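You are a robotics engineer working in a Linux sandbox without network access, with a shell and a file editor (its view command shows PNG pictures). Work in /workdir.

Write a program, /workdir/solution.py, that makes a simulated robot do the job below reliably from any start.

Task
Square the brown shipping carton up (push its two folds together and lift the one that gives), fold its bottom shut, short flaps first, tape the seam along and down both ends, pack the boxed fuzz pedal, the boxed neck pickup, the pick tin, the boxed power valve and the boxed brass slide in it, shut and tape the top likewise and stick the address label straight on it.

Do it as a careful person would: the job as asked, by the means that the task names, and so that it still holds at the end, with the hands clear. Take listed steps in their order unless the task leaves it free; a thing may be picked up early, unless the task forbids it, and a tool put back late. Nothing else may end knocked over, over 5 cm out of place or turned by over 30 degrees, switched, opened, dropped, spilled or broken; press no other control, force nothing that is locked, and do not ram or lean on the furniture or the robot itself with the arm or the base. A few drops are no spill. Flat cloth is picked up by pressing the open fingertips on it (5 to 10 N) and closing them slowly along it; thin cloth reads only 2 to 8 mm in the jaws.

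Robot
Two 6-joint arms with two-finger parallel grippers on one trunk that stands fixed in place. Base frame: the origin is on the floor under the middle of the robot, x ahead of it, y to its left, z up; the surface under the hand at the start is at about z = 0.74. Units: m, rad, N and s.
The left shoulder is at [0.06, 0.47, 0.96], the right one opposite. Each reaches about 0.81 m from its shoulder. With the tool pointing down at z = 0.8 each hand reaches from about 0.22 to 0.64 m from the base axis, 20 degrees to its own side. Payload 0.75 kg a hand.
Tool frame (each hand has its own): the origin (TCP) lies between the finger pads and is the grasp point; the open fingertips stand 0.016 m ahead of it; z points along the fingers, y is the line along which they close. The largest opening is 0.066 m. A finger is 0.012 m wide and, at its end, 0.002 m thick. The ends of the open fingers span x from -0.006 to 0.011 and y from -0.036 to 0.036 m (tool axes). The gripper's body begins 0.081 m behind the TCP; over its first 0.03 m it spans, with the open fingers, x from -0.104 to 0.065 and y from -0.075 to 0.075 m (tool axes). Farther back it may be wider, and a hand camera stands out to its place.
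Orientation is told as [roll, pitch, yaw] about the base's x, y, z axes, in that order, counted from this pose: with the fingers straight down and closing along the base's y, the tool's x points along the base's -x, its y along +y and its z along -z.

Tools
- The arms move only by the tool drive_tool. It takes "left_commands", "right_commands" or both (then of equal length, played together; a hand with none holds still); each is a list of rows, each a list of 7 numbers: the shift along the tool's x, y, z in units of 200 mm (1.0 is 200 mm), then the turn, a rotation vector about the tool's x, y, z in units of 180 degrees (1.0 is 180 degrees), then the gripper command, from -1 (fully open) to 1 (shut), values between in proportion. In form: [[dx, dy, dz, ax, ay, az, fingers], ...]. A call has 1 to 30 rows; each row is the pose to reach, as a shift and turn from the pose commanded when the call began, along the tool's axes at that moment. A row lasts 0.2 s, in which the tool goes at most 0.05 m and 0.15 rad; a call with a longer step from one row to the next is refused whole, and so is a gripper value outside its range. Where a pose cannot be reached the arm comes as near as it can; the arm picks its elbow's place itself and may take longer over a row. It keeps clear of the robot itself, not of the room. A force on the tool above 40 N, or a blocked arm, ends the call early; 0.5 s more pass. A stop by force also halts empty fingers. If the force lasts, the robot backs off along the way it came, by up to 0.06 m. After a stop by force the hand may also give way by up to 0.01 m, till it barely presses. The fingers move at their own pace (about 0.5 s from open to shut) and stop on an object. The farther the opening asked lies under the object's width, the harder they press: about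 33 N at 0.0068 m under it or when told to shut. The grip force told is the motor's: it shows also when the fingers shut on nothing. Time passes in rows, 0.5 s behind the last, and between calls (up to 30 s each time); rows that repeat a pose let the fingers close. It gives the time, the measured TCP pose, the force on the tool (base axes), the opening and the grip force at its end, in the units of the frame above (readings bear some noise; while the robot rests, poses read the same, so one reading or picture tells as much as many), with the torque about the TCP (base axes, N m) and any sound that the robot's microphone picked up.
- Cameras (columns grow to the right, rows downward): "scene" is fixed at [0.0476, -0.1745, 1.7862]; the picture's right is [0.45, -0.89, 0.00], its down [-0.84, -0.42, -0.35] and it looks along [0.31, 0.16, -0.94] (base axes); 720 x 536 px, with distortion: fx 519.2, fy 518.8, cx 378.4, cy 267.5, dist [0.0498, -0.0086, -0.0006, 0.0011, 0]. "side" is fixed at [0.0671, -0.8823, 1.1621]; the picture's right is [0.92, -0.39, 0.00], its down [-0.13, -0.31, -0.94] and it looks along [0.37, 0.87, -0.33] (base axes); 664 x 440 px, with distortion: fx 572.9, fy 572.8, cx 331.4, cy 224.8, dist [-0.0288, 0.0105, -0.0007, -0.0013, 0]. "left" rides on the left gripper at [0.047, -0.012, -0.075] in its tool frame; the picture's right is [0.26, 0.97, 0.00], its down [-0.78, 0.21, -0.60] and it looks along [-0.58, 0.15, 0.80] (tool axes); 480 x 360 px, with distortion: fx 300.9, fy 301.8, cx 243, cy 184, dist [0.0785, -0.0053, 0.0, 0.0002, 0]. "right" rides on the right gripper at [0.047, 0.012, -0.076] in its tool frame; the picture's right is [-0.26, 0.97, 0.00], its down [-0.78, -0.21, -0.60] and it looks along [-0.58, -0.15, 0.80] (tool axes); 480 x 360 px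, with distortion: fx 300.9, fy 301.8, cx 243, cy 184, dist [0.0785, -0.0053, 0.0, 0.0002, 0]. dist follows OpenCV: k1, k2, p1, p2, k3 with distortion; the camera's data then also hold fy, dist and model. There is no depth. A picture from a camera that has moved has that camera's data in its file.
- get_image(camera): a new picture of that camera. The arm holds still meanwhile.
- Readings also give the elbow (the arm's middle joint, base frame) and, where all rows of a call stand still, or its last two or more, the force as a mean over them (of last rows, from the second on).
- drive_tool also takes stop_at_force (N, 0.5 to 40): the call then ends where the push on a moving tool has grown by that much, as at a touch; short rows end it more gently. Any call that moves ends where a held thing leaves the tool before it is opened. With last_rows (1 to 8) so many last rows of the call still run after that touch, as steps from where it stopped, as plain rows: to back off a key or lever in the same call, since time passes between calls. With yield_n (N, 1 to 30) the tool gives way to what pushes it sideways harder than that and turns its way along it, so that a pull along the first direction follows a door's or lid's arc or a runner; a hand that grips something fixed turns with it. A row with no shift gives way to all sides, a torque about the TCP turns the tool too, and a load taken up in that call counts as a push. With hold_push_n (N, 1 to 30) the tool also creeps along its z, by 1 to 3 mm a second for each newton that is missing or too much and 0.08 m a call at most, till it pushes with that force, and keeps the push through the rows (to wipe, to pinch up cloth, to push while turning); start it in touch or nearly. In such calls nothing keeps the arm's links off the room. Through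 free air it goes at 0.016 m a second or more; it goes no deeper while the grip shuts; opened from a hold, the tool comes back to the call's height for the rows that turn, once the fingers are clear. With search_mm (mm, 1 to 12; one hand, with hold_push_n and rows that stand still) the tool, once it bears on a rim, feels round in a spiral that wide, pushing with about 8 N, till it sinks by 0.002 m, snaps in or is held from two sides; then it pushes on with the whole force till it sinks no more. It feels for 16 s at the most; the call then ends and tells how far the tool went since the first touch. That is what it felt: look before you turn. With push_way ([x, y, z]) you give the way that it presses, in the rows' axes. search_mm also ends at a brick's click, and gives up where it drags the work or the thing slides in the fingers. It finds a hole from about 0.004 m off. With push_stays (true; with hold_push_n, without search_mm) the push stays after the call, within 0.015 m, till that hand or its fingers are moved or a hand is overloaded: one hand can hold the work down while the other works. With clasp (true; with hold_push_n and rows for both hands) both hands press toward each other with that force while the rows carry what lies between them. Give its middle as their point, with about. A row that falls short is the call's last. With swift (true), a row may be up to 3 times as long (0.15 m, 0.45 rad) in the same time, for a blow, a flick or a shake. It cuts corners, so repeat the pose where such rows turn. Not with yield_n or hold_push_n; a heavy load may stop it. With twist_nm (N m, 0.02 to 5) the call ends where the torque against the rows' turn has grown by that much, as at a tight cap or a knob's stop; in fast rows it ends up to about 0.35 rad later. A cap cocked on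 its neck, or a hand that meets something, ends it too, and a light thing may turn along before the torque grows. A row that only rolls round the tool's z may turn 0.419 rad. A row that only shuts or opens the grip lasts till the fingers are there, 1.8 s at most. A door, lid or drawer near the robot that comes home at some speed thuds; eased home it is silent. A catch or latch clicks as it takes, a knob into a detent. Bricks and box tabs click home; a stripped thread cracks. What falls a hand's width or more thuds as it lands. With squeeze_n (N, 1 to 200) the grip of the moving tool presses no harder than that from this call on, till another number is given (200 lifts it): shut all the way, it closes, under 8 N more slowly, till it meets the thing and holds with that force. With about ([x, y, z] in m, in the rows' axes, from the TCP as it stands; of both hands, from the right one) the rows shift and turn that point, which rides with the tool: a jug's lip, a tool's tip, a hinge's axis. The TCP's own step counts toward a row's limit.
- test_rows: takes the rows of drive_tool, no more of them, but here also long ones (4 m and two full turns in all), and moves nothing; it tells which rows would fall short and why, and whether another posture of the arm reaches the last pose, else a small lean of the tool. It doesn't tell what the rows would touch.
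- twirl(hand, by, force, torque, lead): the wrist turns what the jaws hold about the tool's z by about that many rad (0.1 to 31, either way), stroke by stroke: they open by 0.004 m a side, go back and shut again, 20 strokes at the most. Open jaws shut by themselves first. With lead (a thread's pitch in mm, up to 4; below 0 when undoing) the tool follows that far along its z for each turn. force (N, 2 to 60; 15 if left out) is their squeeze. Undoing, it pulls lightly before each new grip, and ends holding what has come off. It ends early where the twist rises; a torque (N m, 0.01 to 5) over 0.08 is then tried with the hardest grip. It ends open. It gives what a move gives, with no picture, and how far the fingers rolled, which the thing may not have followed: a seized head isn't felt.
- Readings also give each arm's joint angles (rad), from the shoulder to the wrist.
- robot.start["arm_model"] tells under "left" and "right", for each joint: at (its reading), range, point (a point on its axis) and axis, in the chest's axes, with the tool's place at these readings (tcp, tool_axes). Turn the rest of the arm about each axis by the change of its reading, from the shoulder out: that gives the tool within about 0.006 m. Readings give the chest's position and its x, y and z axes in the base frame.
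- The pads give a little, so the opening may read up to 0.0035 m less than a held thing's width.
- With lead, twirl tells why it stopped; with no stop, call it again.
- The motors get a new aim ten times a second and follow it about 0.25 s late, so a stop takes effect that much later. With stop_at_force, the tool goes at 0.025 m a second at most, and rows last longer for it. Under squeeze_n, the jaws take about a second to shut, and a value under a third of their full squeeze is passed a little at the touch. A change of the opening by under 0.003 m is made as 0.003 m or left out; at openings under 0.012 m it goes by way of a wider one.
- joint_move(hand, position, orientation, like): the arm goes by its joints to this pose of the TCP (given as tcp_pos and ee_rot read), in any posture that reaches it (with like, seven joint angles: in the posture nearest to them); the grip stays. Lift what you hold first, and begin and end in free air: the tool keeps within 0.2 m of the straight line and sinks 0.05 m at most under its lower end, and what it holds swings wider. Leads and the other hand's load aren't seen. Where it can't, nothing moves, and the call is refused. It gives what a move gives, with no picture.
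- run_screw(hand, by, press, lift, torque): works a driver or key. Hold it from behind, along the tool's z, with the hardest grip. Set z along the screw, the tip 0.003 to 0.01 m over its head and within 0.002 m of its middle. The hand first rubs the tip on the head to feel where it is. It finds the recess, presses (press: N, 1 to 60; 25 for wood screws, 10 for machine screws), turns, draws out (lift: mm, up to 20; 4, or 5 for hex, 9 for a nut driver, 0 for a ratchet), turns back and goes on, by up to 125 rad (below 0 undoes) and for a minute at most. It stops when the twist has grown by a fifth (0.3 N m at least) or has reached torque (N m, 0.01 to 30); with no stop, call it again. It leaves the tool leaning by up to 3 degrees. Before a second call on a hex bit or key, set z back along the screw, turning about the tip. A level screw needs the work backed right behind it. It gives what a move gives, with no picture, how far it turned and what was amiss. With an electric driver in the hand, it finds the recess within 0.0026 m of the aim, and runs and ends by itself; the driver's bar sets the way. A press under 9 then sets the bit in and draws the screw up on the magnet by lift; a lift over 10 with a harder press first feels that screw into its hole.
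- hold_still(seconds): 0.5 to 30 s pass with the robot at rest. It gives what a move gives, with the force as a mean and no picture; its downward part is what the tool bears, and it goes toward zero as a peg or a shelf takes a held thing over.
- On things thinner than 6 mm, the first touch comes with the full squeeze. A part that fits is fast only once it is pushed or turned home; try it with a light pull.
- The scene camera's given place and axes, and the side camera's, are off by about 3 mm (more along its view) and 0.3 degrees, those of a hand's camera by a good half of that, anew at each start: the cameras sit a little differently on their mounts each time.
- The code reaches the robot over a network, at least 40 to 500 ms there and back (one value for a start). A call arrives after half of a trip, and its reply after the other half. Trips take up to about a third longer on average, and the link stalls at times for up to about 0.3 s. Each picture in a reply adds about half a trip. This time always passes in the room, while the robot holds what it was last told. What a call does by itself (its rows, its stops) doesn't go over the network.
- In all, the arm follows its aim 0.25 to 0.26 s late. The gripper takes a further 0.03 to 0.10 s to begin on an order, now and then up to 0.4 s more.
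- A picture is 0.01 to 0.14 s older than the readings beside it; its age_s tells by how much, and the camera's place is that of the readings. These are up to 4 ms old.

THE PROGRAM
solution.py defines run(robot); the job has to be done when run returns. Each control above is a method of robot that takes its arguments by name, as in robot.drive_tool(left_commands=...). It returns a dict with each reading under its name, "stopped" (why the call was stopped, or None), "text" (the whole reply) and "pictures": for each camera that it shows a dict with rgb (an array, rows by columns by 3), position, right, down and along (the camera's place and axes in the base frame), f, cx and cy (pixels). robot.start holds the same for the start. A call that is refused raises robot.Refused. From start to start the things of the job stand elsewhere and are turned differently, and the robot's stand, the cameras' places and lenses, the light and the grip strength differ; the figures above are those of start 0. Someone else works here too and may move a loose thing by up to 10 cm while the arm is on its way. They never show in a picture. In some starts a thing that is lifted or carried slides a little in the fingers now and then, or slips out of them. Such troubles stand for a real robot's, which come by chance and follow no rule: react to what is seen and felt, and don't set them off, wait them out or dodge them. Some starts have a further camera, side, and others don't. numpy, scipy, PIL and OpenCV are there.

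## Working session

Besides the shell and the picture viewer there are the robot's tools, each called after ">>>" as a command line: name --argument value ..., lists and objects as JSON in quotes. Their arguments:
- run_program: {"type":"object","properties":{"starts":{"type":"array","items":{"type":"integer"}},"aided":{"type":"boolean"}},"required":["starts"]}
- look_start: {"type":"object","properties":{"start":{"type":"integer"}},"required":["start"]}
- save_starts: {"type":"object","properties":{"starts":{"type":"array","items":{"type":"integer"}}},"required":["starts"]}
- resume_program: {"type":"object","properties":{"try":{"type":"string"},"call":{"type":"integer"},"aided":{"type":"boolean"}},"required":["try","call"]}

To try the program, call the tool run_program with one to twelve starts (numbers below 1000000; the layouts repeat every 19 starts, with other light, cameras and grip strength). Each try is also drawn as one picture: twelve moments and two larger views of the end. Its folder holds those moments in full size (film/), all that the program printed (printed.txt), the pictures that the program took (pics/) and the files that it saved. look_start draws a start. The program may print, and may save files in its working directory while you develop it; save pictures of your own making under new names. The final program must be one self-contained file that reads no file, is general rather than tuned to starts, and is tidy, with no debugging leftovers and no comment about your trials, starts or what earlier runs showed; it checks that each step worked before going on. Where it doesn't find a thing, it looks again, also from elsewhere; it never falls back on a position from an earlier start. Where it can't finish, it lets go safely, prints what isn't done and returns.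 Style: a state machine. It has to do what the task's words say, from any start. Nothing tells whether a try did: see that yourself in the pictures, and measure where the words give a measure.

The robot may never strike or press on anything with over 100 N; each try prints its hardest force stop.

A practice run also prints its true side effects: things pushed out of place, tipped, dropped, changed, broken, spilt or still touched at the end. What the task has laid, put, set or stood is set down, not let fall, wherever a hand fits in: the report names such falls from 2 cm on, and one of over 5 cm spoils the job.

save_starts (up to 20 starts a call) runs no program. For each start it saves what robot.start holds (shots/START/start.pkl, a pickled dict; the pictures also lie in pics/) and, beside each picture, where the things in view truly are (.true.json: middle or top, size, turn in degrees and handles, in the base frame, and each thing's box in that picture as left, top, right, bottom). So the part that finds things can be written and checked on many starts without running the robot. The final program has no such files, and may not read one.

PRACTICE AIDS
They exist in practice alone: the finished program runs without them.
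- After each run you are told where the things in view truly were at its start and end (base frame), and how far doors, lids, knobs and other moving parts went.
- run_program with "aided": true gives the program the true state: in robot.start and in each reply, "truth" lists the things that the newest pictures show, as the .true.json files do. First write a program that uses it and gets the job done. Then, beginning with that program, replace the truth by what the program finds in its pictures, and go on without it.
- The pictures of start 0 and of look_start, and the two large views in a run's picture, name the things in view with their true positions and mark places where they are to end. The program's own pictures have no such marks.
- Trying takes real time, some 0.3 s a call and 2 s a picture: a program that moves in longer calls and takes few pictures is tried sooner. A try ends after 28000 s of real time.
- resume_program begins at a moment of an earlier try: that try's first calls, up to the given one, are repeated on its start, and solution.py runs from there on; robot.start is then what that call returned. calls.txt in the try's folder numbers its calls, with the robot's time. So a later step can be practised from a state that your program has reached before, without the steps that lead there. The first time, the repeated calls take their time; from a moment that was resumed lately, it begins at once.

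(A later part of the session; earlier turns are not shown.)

```bash
cd /workdir && ls && wc -l src/*
```

```text
an1.py
an2.py
an3.py
an4.py
build.py
cal1.pkl
cal11.pkl
crop.py
dry.py
ed.py
exp
f2.pkl
g2.pkl
kin.py
last.sh
layouts.pkl
lg.sh
lib.py
mont.py
off.py
old
pics
rl.sh
runs
s1.pkl
shots
sm.sh
solution.py
src
start0
t1.pkl
t1.py
t10a.pkl
t10b.pkl
t10c.pkl
t13a.pkl
t13b.pkl
t2.py
t3.py
t4.py
t8a.pkl
tools.py
tp.py
tr.py
u1a.pkl
u1b.pkl
u2a.pkl
u2b.pkl
v
vis.py
vl.sh
   98 src/a_geom.py
  307 src/b_arm.py
   76 src/c_view.py
   89 src/d_calib.py
   20 src/e_things.py
    5 src/f_sight.py
  101 src/g_poses.py
  559 src/h_job.py
    7 src/i_run.py
 1262 total
```

```bash
cd /workdir && cat src/h_job.py
```

```text
# ---------------------------------------------------------------- the job

LOOK_ROUND = [(0.34, -0.69, 2.46, 0.05, 1.23, -0.14), (-0.04, -0.39, 2.25, 0.02, 1.01, -1.54),
              (0.36, 0.27, 1.58, 0.19, 1.40, -1.08), (0.69, 0.16, 1.85, -0.58, 0.58, -0.18),
              (0.64, 0.21, 1.73, 0.55, 0.67, 0.37), (0.79, 0.23, 1.62, -0.13, 0.88, 0.36),
              (1.15, -0.07, 2.02, -0.27, 1.49, 1.00), (1.09, -0.05, 1.94, -0.29, 1.02, 2.39),
              (0.93, -0.33, 2.17, -0.02, 1.04, 1.65)]
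TAPING_YAW = 65 * DEG
# The force (N) between the folds at each angle (degrees) of the opening carton.
SQUARING = ((2, 8), (4, 17), (7, 21), (11, 21), (16, 17), (23, 12), (32, 8), (45, 6), (60, 5), (75, 4), (90, 4))
# Where each of the goods goes in the carton: across, along, and on which other one.
PACKING = {"pickup": (-0.026, 0.040, None), "slide": (-0.024, -0.050, None), "pedal": (0.031, 0.025, None),
           "valve": (-0.028, 0.040, "pickup"), "tin": (0.028, 0.025, "pedal")}


def down(**forces):
    return {side: -Z * force for side, force in forces.items()}


class Job:
    """The state machine: each state does one step and returns the next state."""

    def __init__(self, robot):
        self.body = Body(robot)
        self.left, self.right = self.body.left, self.body.right
        self.sight = Sight(self.body)
        self.to_pack, self.taped, self.labelled = list(PACKING), set(), False
        self.tray = self.spots = self.carton = self.expected = self.gun = self.taken_from = None
        self.load = {}      # for a hand that holds something: the state that deals with it after a mishap

    def expect(self, stance, pose, **shape):
        self.expected = Carton(stance, flat_frame(*pose[:2, 3], LEVELS[stance], yaw_of(pose)), **shape)
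        return self.inspect

    def placed(self, spot, across=0.02, along=0.02, turn=10):
        miss = inv(self.spots[spot]) @ self.carton.pose
        return abs(miss[0, 3]) < across and abs(miss[1, 3]) < along and abs(yaw_of(miss)) < turn * DEG

    def watch(self):
        """Brings both hands up to where their cameras look at the carton from either side."""
        target = np.minimum(self.expected.pose[:3, 3], (0.45, 9, 0.86))
        self.body.swing(*(arm.peering(leaning(arm.sign * Y, 25, arm.sign * X), target, 0.47 - (target[2] - TABLE) / 5)
                          for arm in (self.left, self.right)), openings=dict(left=OPENING, right=OPENING))

    def survey(self):
        """Looks round to calibrate the arms, and lays out the work spots between the tray and the tape gun."""
        body = self.body
        body.swing(*(leaning(Y, 0, Y, (0.27, sign * 0.58, 1.06)) for sign in (1, -1)),
                   openings=dict(left=OPENING, right=OPENING))
        views = [body.look("scene")]
        for angles in LOOK_ROUND:
            body.swing(vec(*angles), vec(*angles))
            views += [body.look(side) for side in SIDES]
        self.agreed = calibrate(body, views)
        self.tray, self.gun = self.sight.tray(views), self.sight.gun(None)
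        x, y = self.tray[:2, 3]
        middle = max(0.38, x - 0.06), np.clip(0, y - 0.375, y - 0.255), TABLE
        self.spots = {"flat": flat_frame(max(0.325, x - 0.09), y - 0.305, TABLE, 0),
                      "bottom": flat_frame(*middle, 0), "taping": flat_frame(*middle, TAPING_YAW),
                      "top": flat_frame(max(0.335, x - 0.11), min(0.06, y - 0.23), TABLE, 0)}
        return self.expect("tube", flat_frame(x, y - 0.325, TABLE, 0), rack=2)

    def inspect(self):
        """Looks at the carton and goes on with the step that it is ready for."""
        self.watch()
        self.carton = self.expected = self.sight.carton(self.expected, self.carton)
        stance, _, rack, (near, far, left, right) = self.carton
        if stance == "tube":
            if rack > 68:
                return self.stand_up
            return self.square if rack > 10 or self.placed("flat", 0.015, 0.005, 3) else self.centre
        if stance == "side":
            return self.set_upright
        if stance in self.taped and min(near, far) > 78:
            if stance == "top":
                return None if self.labelled else self.label
            return self.lay_down if self.placed("bottom") else self.turn_back
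        if min(near, far) > 30:
            return self.tape if self.placed("taping", 0.015, 0.015, 6) else self.turn_to_tape
        if not self.placed(stance) or abs(rack - 90) > 5.5:
            return self.true_up
        if stance == "top" and self.to_pack:
            return self.pack if max(near, far) < -22 else self.spread
        return self.fold

    def recover(self):
        """Backs the hands off what they touch, and sees to what they hold before anything else."""
        for arm in (self.left, self.right):
            arm.resync()
        for side, arm in sorted(self.body.arms.items(), key=lambda item: item[0] in self.load):
            with contextlib.suppress(Trouble):
                if side not in self.load:
                    self.body.fingers(arm, arm.opening + 0.012)
                    self.body.line(**{side: arm.aim @ frame((0, 0, -0.05))}, speed=0.06)
            with contextlib.suppress(Trouble):
                rise = Z * np.clip(1.06 - arm.aim[2, 3], 0.02, 0.25)
                self.body.line(**{side: [shifted(arm.aim, rise / 2), shifted(arm.aim, rise + arm.sign * Y * 0.08)]},
                               speed=0.1)
        return next(iter(self.load.values()), self.inspect if self.spots else self.survey)

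    def left_undone(self):
        steps = {"squaring the carton": self.carton and self.carton.stance != "tube",
                 "shutting and taping the bottom": "bottom" in self.taped,
                 "packing the " + ", ".join(self.to_pack): not self.to_pack,
                 "shutting and taping the top": "top" in self.taped, "labelling": self.labelled}
        return [step for step, done in steps.items() if not done]

    # ------------------------------------------------------------ erecting

    def centre(self):
        """Slides the flat carton to the middle between the tray and the tape gun."""
        body, flat, goal = self.body, self.carton.pose, self.spots["flat"]

        def on_top(carton, lift=0.0):
            return [leaning(sign * Y, 24, Y, apply(carton, (0, sign * 0.115, 0.009 + lift))) for sign in (1, -1)]

        body.swing(*on_top(flat, 0.09), openings=dict(left=0, right=0))
        body.both(on_top(flat, 0.02), free=True)
        body.both(on_top(flat), speed=0.05, rows=4, pushes=down(left=4, right=4))
        body.both(*(on_top(blend(flat, goal, t)) for t in (0.25, 0.5, 0.75, 1)), speed=0.08,
                  pushes=down(left=4, right=4))
        body.both(on_top(goal, 0.02), on_top(goal, 0.09), free=True)
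        return self.expect("tube", goal, rack=2)

    def square(self):
        """Pushes the folds together, lifts the right one, and leans the tube over so that it stays square."""
        body, start = self.body, self.carton.rack if self.carton.rack > 6 else 2
        flat = self.carton.pose @ frame((np.clip(self.gun[0, 3] - 0.042 - self.carton.pose[0, 3], -0.035, 0), 0, 0))
        along, fork = flat[:3, 1], 0.026
        half, rise = LONG + 0.07 * np.cos(start * DEG), 0.14 * np.sin(start * DEG) - 0.005

        def hands(y_left, z_left, y_right, z_right, opening=0.0, lean=22):
            return flat @ at_fold(y_left, z_left, lean), flat @ at_fold(y_right, z_right, -15, opening)

        def apart(by, z):
            return hands(half + by, z, -half - by, z + rise)

        body.swing(*apart(0.01, 0.12), openings=dict(left=0, right=0))
        body.both(apart(0.01, 0.06), free=True)
        body.both(apart(0.01, 0.012), speed=0.1, free=True)
        body.both(apart(0.01, -0.003), speed=0.03)
        low = self.left.tip[2] - TABLE + 0.0025
        high = self.right.tip[2] - TABLE + 0.0078 if start == 2 else rise + 0.005
        body.both(hands(half + 0.01, low + 0.004, -half - 0.01, high + 0.012), speed=0.05, free=True)
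        body.both(hands(half + 0.008, low + 0.003, -half - 0.007, high + 0.008, fork), speed=0.05, free=True,
                  openings=dict(right=fork))
        body.both(hands(half + 0.007, low, -half - 0.006, high, fork), speed=0.02, free=True)
        body.settle(0.0007)
        fork = self.right.opening
        body.both(hands(half - 0.002, low, -half + 0.006, high, fork), speed=0.02)
        y_left = apply(inv(flat), self.left.tip)[1]
        y_right = apply(inv(flat) @ self.right.pose, (0, -fork / 2, TIP))[1]

        def open_to(angle, force):
            """Tells how far the left fold has been pushed in, and by how much the folds hold the hands apart."""
            cos, sin = np.cos(angle * DEG), np.sin(angle * DEG)
            inward, downward = unit(vec(0.2 + 0.14 * cos, 0.14 * sin)) * force
            closed = np.cos(start * DEG) - cos
            body.both(hands(y_left - 0.12 * closed, low + np.interp(angle, (7, 32), (0, 0.004)),
                            y_right + 0.02 * closed, high - rise + 0.14 * sin - 0.005,
                            fork, np.interp(angle, (55, 88), (22, 43))), speed=0.08, rows=3,
                      pushes=dict(left=-along * inward, right=along * inward - Z * downward))
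            return closed, (self.left.miss - self.right.miss) @ along

        for angle, force in (step for step in SQUARING if step[0] >= start):
            for harder in (force, 23, 27, 30):
                closed, stuck = open_to(angle, harder)
                if angle > 35 or stuck < angle / 5000:
                    break
            else:
                open_to(start, 5)
                body.both(apart(0.01, 0.012), speed=0.05)
                raise Trouble("the carton does not open")
        top = flat @ at_fold(y_right + 0.02 * closed, high - rise + 0.139, 4, fork)
        body.line(right=top, rows=5, pushes=dict(right=along - Z * 7))
        body.line(left=[shifted(self.left.aim, along * 0.02 + Z * 0.03), shifted(self.left.aim, along * 0.09 + Z * 0.2)],
                  free=True)

        def over(angle):
            hand = turned(top, flat[:3, 0] * (angle - 88) * DEG / 2, apply(top, Z * TIP))
            return shifted(hand, 0.14 * (along * (np.cos(88 * DEG) - np.cos(angle * DEG)) + Z * (np.sin(angle * DEG) - 1)))

        body.line(right=[over(94), over(100)], speed=0.06, pushes=dict(right=along * 2 - Z * 3))
        body.line(right=[over(angle) for angle in range(106, 137, 6)], speed=0.06, pushes=dict(right=along * 2 - Z * 3))
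        body.line(right=[shifted(self.right.pose, Z * 0.03 - along * 0.02),
                         shifted(self.right.pose, Z * 0.09 - along * 0.1)], speed=0.05)
        return self.expect("tube", self.carton.pose @ frame((0, y_left - 0.12 * closed - LONG - 0.016, 0)), rack=79)

    def tip_over(self, core, outline, point, opening, roll, tilt, turn, goal):
        """Clasps the carton by its ends, gives it a quarter turn about its seam and sets it down at a goal."""
        body, drift = self.body, np.zeros((2, 3))

        def hands(pose, out=0.0, lift=0.0):
            return [shifted(pose @ hand, Z * lift - off) for hand, off in zip(prongs(point, roll, tilt, out), drift)]

        def tipped(share):
            pose = blend(core, goal, share) @ frame(axes=rot(Y * turn * DEG * share))
            return shifted(pose, Z * (TABLE - apply(pose, outline)[:, 2].min()))

        def squeeze(pose, force):
            return dict(left=-pose[:3, 1] * force, right=pose[:3, 1] * force)

        body.swing(*(arm.posture(hand, -1) for arm, hand in zip((self.left, self.right), hands(core, 0.09, 0.2))),
                   openings=dict(left=opening, right=opening))
        body.both(hands(core, 0.045, 0.1), free=True)
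        body.both(hands(core, 0.022), free=True)
        body.settle()
        body.both(hands(core), speed=0.03, pushes=squeeze(core, 2))
        body.both(hands(core), rows=3, pushes=squeeze(core, 7))
        drift[:, 0] = self.left.miss[0], self.right.miss[0]
        body.both(hands(core), rows=3, pushes=squeeze(core, 8))
        body.both(*(hands(tipped(share), lift=0.015) for share in np.linspace(0, 1, 7)), pushes=squeeze(goal, 8))
        body.both(hands(tipped(1), lift=-0.002), speed=0.04, pushes=squeeze(goal, 6))
        body.both(hands(tipped(1), 0.02), speed=0.05, free=True)
        body.both(hands(tipped(1), 0.04, 0.03), hands(tipped(1), 0.09, 0.18), free=True)

    def stand_up(self):
        """Stands the squared tube on its top flaps."""
        core = self.carton.pose @ frame((0, -0.03 / np.tan(self.carton.rack * DEG), WIDE + BOARD))
        outline = [(x * (DEEP + FLAP), 0, z * (WIDE + BOARD)) for x in (1, -1) for z in (1, -1)]
        self.tip_over(core, outline, vec(0, 0, 0.036), OPENING, -45, 11.5, 90, self.spots["bottom"])
        return self.expect("bottom", self.spots["bottom"], rack=87)

    def lay_down(self):
        """Lays the carton on its side, the taped bottom toward the robot."""
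        outline = [(x * (WIDE + BOARD), 0, z) for x in (1, -1) for z in (DEEP + BOARD, -DEEP - FLAP)]
        self.tip_over(self.carton.pose @ frame((0, 0, -DEEP)), outline, vec(0.039, 0, 0), OPENING, 45, 15, -90,
                      self.spots["bottom"])
        return self.expect("side", self.spots["bottom"])

    def set_upright(self):
        outline = [(x, 0, z * (WIDE + BOARD)) for x in (-DEEP - BOARD, DEEP + FLAP) for z in (1, -1)]
        self.tip_over(self.carton.pose @ frame((0, 0, WIDE + BOARD)), outline, vec(0.033, 0, 0.047), 0.044, 60, 17, -90,
                      self.spots["top"])
        return self.expect("top", self.spots["top"])

    def turn(self, spot, diagonal=1, squeeze=0.001):
        """Brings the standing carton to a spot by two of its upright edges."""
        body, stand = self.body, self.carton.pose
        goal = shifted(self.spots[spot], Z * (stand[2, 3] - TABLE))
        wide = 0.025 + 0.05 * abs(np.cos(self.carton.rack * DEG))
        body.swing(*at_corners(stand, diagonal, wide, 0.07), openings=dict(left=0.04, right=0.04))
        body.both(at_corners(stand, diagonal, wide), free=True)
        body.settle()
        body.both(at_corners(stand, diagonal, -squeeze), speed=0.05)
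        body.both(*(at_corners(blend(stand, goal, share), diagonal, -squeeze) for share in np.linspace(0, 1, 9)[1:]),
                  speed=0.12)
        body.both(at_corners(goal, diagonal, 0.02), at_corners(goal, diagonal, 0.02, 0.09), free=True)
        return self.expect(self.carton.stance, goal, flaps=self.carton.flaps)

    def true_up(self):
        """Squares the standing carton by its long diagonal and sets it straight."""
        if self.carton.rack < 87 and abs(yaw_of(self.carton.pose)) < 30 * DEG:
            return self.turn(self.carton.stance, -1, 0.005)
        return self.turn(self.carton.stance)

    def turn_to_tape(self):
        return self.turn("taping")

    def turn_back(self):
        return self.turn("bottom")

    # ------------------------------------------------------------ closing
< truncated lines 266-302 >
...(0.035, 0.045, 0)), Z)
        move([shifted(spanning(98), Z * 0.03), shifted(holding, Z * 0.05)], openings=dict(left=[OPENING, 0]), speed=0.1,
             free=True)
        body.settle(0.002, sides=["left"])
        move([holding], speed=0.06, pushes=down(left=9))
        move(right=[shifted(on_long_flap(1, 90), Z * 0.04), shifted(on_long_flap(1, 90), Z * 0.07 - Y * 0.09)], free=True)
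        self.push_long_flap(-1, near)
        move([shifted(holding, by) for by in ((0.01, 0, 0.03), (0.03, 0, 0.06), (0, 0.1, 0.1))],
             [on_long_flap(-1, 60, 0.003), on_long_flap(-1, 40, 0.02), shifted(on_long_flap(-1, 40, 0.02), Z * 0.05 - Y * 0.09)],
             speed=0.1, free=True)
        return self.expect(stance, stand, flaps=(46, 48, 88, 88))

    def gun_way(self):
        """The hand's poses from the grip, leaning as little as its wrist allows, up to where the gun is in the air."""
        for roll in range(6, 26, 2):
            grip = turned(GUN_GRIP, X * roll * DEG, GUN_GRIP[:3, 3] * (1, 1, 0))
            q = self.right.posture(self.gun @ grip, -1)
            if q is not None and q[3] < 0 and self.right.slack(q) > 0.02:
                way = [self.gun @ gun_on_nose(share) @ grip for share in (0, 0.1, 0.25, 0.4, 0.6, 0.8, 1)]
                return way + [shifted(turned(way[-1], -Z * 10 * DEG, way[-1][:3, 3]), Z * 0.22)]
        raise Trouble("the tape gun is out of reach")

    def take_gun(self):
        """Grips the handle as deep as the bench allows and tips the gun up over its nose."""
        body, arm = self.body, self.right
        looking = turned(self.gun @ GUN_GRIP, X * 20 * DEG, Z * 0)
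        body.swing(right=arm.posture(arm.peering(looking, self.gun[:3, 3], 0.3), -1))
        self.gun = self.sight.gun(self.gun)
        way = self.gun_way()
        body.line(right=way[0] @ frame((0, 0, -0.07)), openings=dict(right=0.04), free=True)
        body.settle(sides=["right"])
        body.line(right=way[0], speed=0.08, free=True)
        body.settle(sides=["right"])
        body.fingers(arm, 0, rows=5, squeeze_n=200)
        if abs(arm.opening - HANDLE) > 0.004:
            raise Trouble("the tape gun's handle is not in the grip")
        self.load["right"] = self.return_gun
        arm.carry(2.5, apply(inv(GUN_GRIP), (-0.047, 0, 0)), apply(inv(GUN_GRIP), ROLLER))
        body.line(right=way[1:-1], speed=0.1, holding=True)
        arm.carry(4.5, apply(inv(GUN_GRIP), (0.02, 0, 0)), arm.point)
        body.line(right=way[-1], speed=0.12, holding=True)

    def return_gun(self):
        """Stands the gun on its nose where it lay, and lets it sink on its side."""
        body, arm, way = self.body, self.right, self.gun_way()
        if arm.opening < HANDLE / 2:
            arm.carry()
            del self.load["right"]
            raise Trouble("the tape gun has slipped out")
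        body.line(right=[way[-1], shifted(way[-2], Z * 0.02)], speed=0.12)
        body.line(right=way[-2], speed=0.05)
        arm.carry(2.5, apply(inv(GUN_GRIP), (-0.047, 0, 0)), arm.point)
        body.line(right=way[-3::-1], speed=0.1)
        arm.carry()
        del self.load["right"]
        body.fingers(arm, 0.04, rows=4)
        body.line(right=[way[0] @ frame((0, 0, -0.05)), shifted(way[2], Z * 0.17)], speed=0.1, free=True)
        return self.inspect

    def tape(self):
        """Holds the flaps shut and runs the gun up the far end, along the seam and down the near end."""
        body, stand = self.body, self.carton.pose
        along = stand[:3, 1]
        end, top = LONG + 0.0015 + ROLLER_RADIUS, 0.0015 + ROLLER_RADIUS
        astride = stand @ touching(leaning(Y, 42, X, (0, 0.075, 0)), Z)
        beside = stand @ touching(leaning(X, 38, Y, (0.057, 0.02, 0)), Z)
        body.swing(left=[shifted(astride, Z * 0.14 + along * 0.03), shifted(astride, Z * 0.07)],
                   openings=dict(left=OPENING))
        body.settle(sides=["left"])
        body.line(left=[shifted(astride, Z * 0.04), astride], speed=0.06, openings=dict(left=[OPENING, 0.04]),
                  pushes=down(left=8))
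        self.take_gun()

        def roll(*places, push=Z * 0, twist=0.0, aside=0.0, speed=0.08, **options):
            body.line(right=[stand @ shifted(taping(roller + Y * twist, *place), X * aside) for place in places],
                      pushes=dict(right=stand[:3, :3] @ push), holding=True, speed=speed, **options)

        def hover(place):
            roll(place, speed=0.12, free=True)
            body.settle(0.002, sides=["right"])

        def line_up(place):
            """Holds the roller over the seam, and sees from the other hand how far it hangs to the side."""
            hover(place)
            roller[2] -= self.sight.roller(stand, arm.pose @ inv(GUN_GRIP) @ frame(roller - ROLLER))

        def press(place, normal, push, aside=0.0):
            """Rolls to a place on a face, and learns where the roller is from how the hand is held off."""
            face = (stand @ taping(roller, *place) @ inv(GUN_GRIP))[:3, :3].T @ stand[:3, :3] @ normal
            give = np.sign(face[1]) * TWIST
            for _ in range(4):
                twist = give * (arm.opening - shut)
                roll(place, push=push, twist=twist, aside=aside, speed=0.05, rows=2)
                proud = arm.miss @ stand[:3, :3] @ normal
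                roller[:2] -= face[:2] * np.clip(proud + face[1] * (give * (arm.opening - shut) - twist), -0.008, 0.008)
                if abs(proud) < 0.002:
                    break

        def lay(normal, way, *places):
            """Presses the tape on stretch by stretch, harder wherever it is not heard to come off the roll."""
            force, lead, silent = 6, 0.0, 0
            for place in places:
                body.sounds = []
                for more, on, aside in ((0, 0, 0), (0.7, 0.007, 0), (1, -0.005, 0.008), (1, 0.003, -0.008), (2, 0.01, 0)):
                    press(np.add(place, (*way[1:] * (lead + on), 0, 0)), normal, way - normal * (force + more), aside)
                    if "rip" in body.sounds:
                        force, lead, silent = min(7, force + more), np.clip(lead + on * 0.7, -0.007, 0.007), 0
                        roller[2] += aside / 2
                        break
                else:
                    silent += 1
                if silent > 1:
                    raise Trouble("the tape does not take")

        arm, roller, shut = self.right, ROLLER.copy(), self.right.opening
        ready = stand @ taping(roller, -0.085, 0.05 + LEVELS["bottom"] - stand[2, 3], 86)
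        body.line(right=shifted(ready, -stand[:3, 0] * 0.1), speed=0.12, holding=True)
        line_up((-0.085, top + 0.025, 86))
        roll((-0.085, top + 0.02, 86), aside=-0.045)
        press((-0.085, top, 86), Z, -Z * 3, -0.045)
        roll((-0.085, top + 0.015, 86), (-0.135, top + 0.015, 90), speed=0.12, aside=-0.045)
        hover((-0.135, -0.043, 92))
        probed = roller.copy()
        lay(-Y, Z, *((-end, z, 86 - 140 * z, 0) for z in (-0.043, -0.023, -0.004)))
        roll((-end - 0.006, -0.004, 86), (-end - 0.006, top + 0.02, 80))
        roller[1] = (roller[1] + probed[1]) / 2
        line_up((-0.094, top + 0.02, 76))
        lay(Z, Y, *((y, top, 76, 0) for y in np.linspace(-0.094, -0.01, 5)))
        body.line(left=shifted(astride, Z * 0.03 + along * 0.02), speed=0.06)
        body.swing(left=[shifted(astride, Z * 0.07 + along * 0.06 + stand[:3, 0] * 0.1),
                         shifted(beside, Z * 0.04 + stand[:3, 0] * 0.03)])
        body.line(left=shifted(beside, Z * 0.015), free=True)
        body.settle(sides=["left"])
        body.line(left=beside, speed=0.05, pushes=down(left=10))
        lay(Z, Y, *((y, top, 76 - 120 * y, 0) for y in np.linspace(0.011, 0.092, 5)))
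        roll((0.095, top + 0.012, 62), (end + 0.015, top + 0.012, 40))
        hover((end + 0.015, -0.006, 31, 8))
        lay(Y, -Z, *((end, z, 31 - 50 * z, 8) for z in (-0.006, -0.026, -0.045)))
        roll((0.135, -0.04, 35, 8), (0.15, 0.03, 45), (0.15, 0.1, 55), speed=0.1)
        body.line(left=[shifted(beside, Z * 0.04), shifted(beside, Z * 0.12 + stand[:3, 0] * 0.18)], free=True)
        roll((0.15, 0.1 + LEVELS["bottom"] - stand[2, 3], 55), speed=0.1)
        self.return_gun()
        self.taped.add(self.carton.stance)
        return self.expect(self.carton.stance, stand, flaps=(90, 90, 90, 90))

    # ------------------------------------------------------------ packing

    def spread(self):
        """Bends the long top flaps outward, so that a hand fits in."""
        body, stand = self.body, self.carton.pose

        def flaps(angle, lift=0.0):
            return [stand @ inside_long_flap(sign, angle, lift) for sign in (1, -1)]

        body.swing(*(shifted(hand, Z * 0.06) for hand in flaps(0, 0.02)), openings=dict(left=0, right=0))
        body.both(flaps(0, 0.02), free=True)
        body.settle()
        body.both(*(flaps(-angle) for angle in np.linspace(0, 80, 7)), speed=0.08, pushes=down(left=3, right=3))
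        body.both(flaps(-55), flaps(-30, 0.005), [shifted(hand, Z * 0.08) for hand in flaps(-20, 0.01)], speed=0.1,
                  free=True)
        return self.expect("top", stand, flaps=(-38, -38, 0, 0))

    def pack(self):
        """Takes the next of the goods from the tray and sets it down in the carton."""
        body, arm, stand = self.body, self.left, self.carton.pose
        name = self.to_pack[0]
        length, width, height = GOODS[name]
        x, y, under = PACKING[name]
        floor = TABLE + 0.006 + (GOODS[under][2] if under else 0)
        place = stand @ frame((x, y, floor + height - LEVELS["top"]))
        grip = leaning(-np.sign(y) * Y, (abs(y) - 0.025) / 0.11 / DEG, np.sign(y) * X, (0, 0, -0.014))
        good = self.sight.good(name, self.tray)
        hands = [good @ flat_frame(0, 0, 0, yaw * DEG) @ grip for yaw in (90, -90)]
        postures = [arm.posture(hand) for hand in hands]
        hand = hands[int(np.argmax([-9 if q is None else min(arm.slack(q), 0.3) - 0.05 * abs(q[5]) for q in postures]))]
        if hand[0, 3] < 0.28 and abs(hand[0, 1]) > 0.7:
            hand = turned(hand, Y * 8 * DEG, apply(hand, Z * TIP))
        wide = min(OPENING, width + 0.018)
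        body.swing(left=arm.peering(hand, good[:3, 3], 0.19))
        hand = self.sight.good(name, good, True) @ inv(good) @ hand
        body.line(left=shifted(hand, Z * 0.04), openings=dict(left=wide), free=True)
        body.settle(sides=["left"])
        body.line(left=hand, speed=0.08, free=True)
        body.settle(sides=["left"])
        body.fingers(arm, 0, rows=6, squeeze_n=12)
        if not -0.007 < arm.opening - width < 0.004:
            raise Trouble(f"the {name} is not in the grip")
        self.load["left"], self.taken_from = self.return_good, hand
        body.line(left=shifted(hand, Z * 0.08), holding=True)
        tilt = np.sign(x) * (0 if under else 9) * DEG
        hand = shifted(place @ frame(axes=rot(-Y * tilt)) @ grip, Z * (0.003 + abs(tilt) * width / 2))
        above = place @ shifted(turned(grip, -X * 8 * DEG, Z * 0), (-x / 2, 0, LEVELS["top"] + FLAP + 0.015 - floor))
        body.swing(left=[shifted(above, Y * 0.2), above])
        body.line(left=shifted(hand, Z * 0.05), holding=True, free=True)
        body.line(left=hand, speed=0.06, holding=True)
        del self.load["left"]
        body.fingers(arm, min(OPENING, width + 0.009), rows=4)
        self.to_pack.pop(0)
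        body.line(left=[shifted(hand, Z * 0.05), above], speed=0.1)
        return self.inspect

    def return_good(self):
        body, arm, hand = self.body, self.left, self.taken_from
        if arm.opening > 0.015:
            body.swing(left=shifted(hand, Z * 0.15))
            body.line(left=[shifted(hand, Z * 0.03), shifted(hand, Z * 0.002)], speed=0.08)
        del self.load["left"]
        body.fingers(arm, arm.opening + 0.012, rows=4)
        body.line(left=shifted(arm.aim, Z * 0.05), speed=0.1)
        return self.inspect

    # ------------------------------------------------------------ labelling

    def label(self):
        """Takes the label from the feeder by its free corner and sticks it on the near flap."""
        body, stand = self.body, self.carton.pose
        x, y = self.tray[:2, 3]
        label = self.sight.label(flat_frame(x - 0.068, y - 0.722, FEEDER_TOP, 0))
        beside = label @ shifted(under_label(0, 0.036), -Y * 0.022)
        body.swing(right=[shifted(beside, Z * 0.13), shifted(beside, Z * 0.05 - Y * 0.04)])
        label = self.sight.label(label)
        beside = label @ shifted(under_label(0, 0.036), -Y * 0.022)
        body.line(right=[shifted(beside, Z * 0.03), beside], speed=0.06, free=True, openings=dict(right=0.036))
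        body.settle(sides=["right"])
        body.line(right=label @ under_label(0, 0.036), speed=0.03)
        body.line(right=[label @ under_label(8, 0.028), label @ under_label(15, 0.02)], speed=0.03, rows=4,
                  openings=dict(right=[0.028, 0.02]))
        body.line(right=label @ under_label(20, 0), rows=5, openings=dict(right=[0]), squeeze_n=200)
        body.line(right=[label @ under_label(42, 0), shifted(label @ under_label(42, 0), Z * 0.1)], speed=0.06,
                  holding=True)
        place = stand @ flat_frame(-0.036, 0, 0.001, -90 * DEG)
        hand = place @ at_label(-0.014, 0.003, 10)
        body.line(right=[shifted(blend(self.right.aim, hand, 0.5), Z * 0.1), shifted(hand, Z * 0.04)], holding=True,
                  free=True)
        body.settle(sides=["right"])
        seen = self.sight.held_label(shifted(place, Z * 0.037))
        hand = place @ inv(flat_frame(*seen[:2, 3], place[2, 3] + 0.04, yaw_of(seen))) @ self.right.aim

        def thumbs(along, lift=0.0):
            toward = vec(-0.6, 0.8, 0)
            return place @ touching(leaning(toward, 30, np.cross(toward, Z), (along, 0, lift)), Z)

        body.swing(left=[shifted(thumbs(0.015, 0.12), Y * 0.08)], openings=dict(left=0.04))
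        body.line(right=shifted(hand, Z * 0.02), speed=0.05, free=True, holding=True)
        body.settle(sides=["right"])
        body.line(right=hand, speed=0.03, holding=True)
        body.line(left=thumbs(0.015, 0.025), free=True)
        body.settle(sides=["left"])
        body.line(left=thumbs(0.015), speed=0.04, pushes=down(left=7))
        body.line(right=shifted(hand, Z * 0.007), rows=4, openings=dict(right=[0.016]))
        body.line(right=shifted(self.right.aim, -place[:3, 1] * 0.035), speed=0.03)
        body.line(right=shifted(self.right.aim, Z * 0.12 - place[:3, 1] * 0.05), free=True)
        for along in (-0.005, -0.025, -0.042, 0.028, 0.042):
            body.line(left=[shifted(self.left.aim, Z * 0.015), thumbs(along, 0.015)], speed=0.08)
            body.line(left=thumbs(along), speed=0.05, rows=3, pushes=down(left=7))
        body.line(left=[shifted(self.left.aim, Z * 0.03), shifted(self.left.aim, Z * 0.1 + Y * 0.08)], speed=0.08)
        self.labelled = True
        return self.inspect
```

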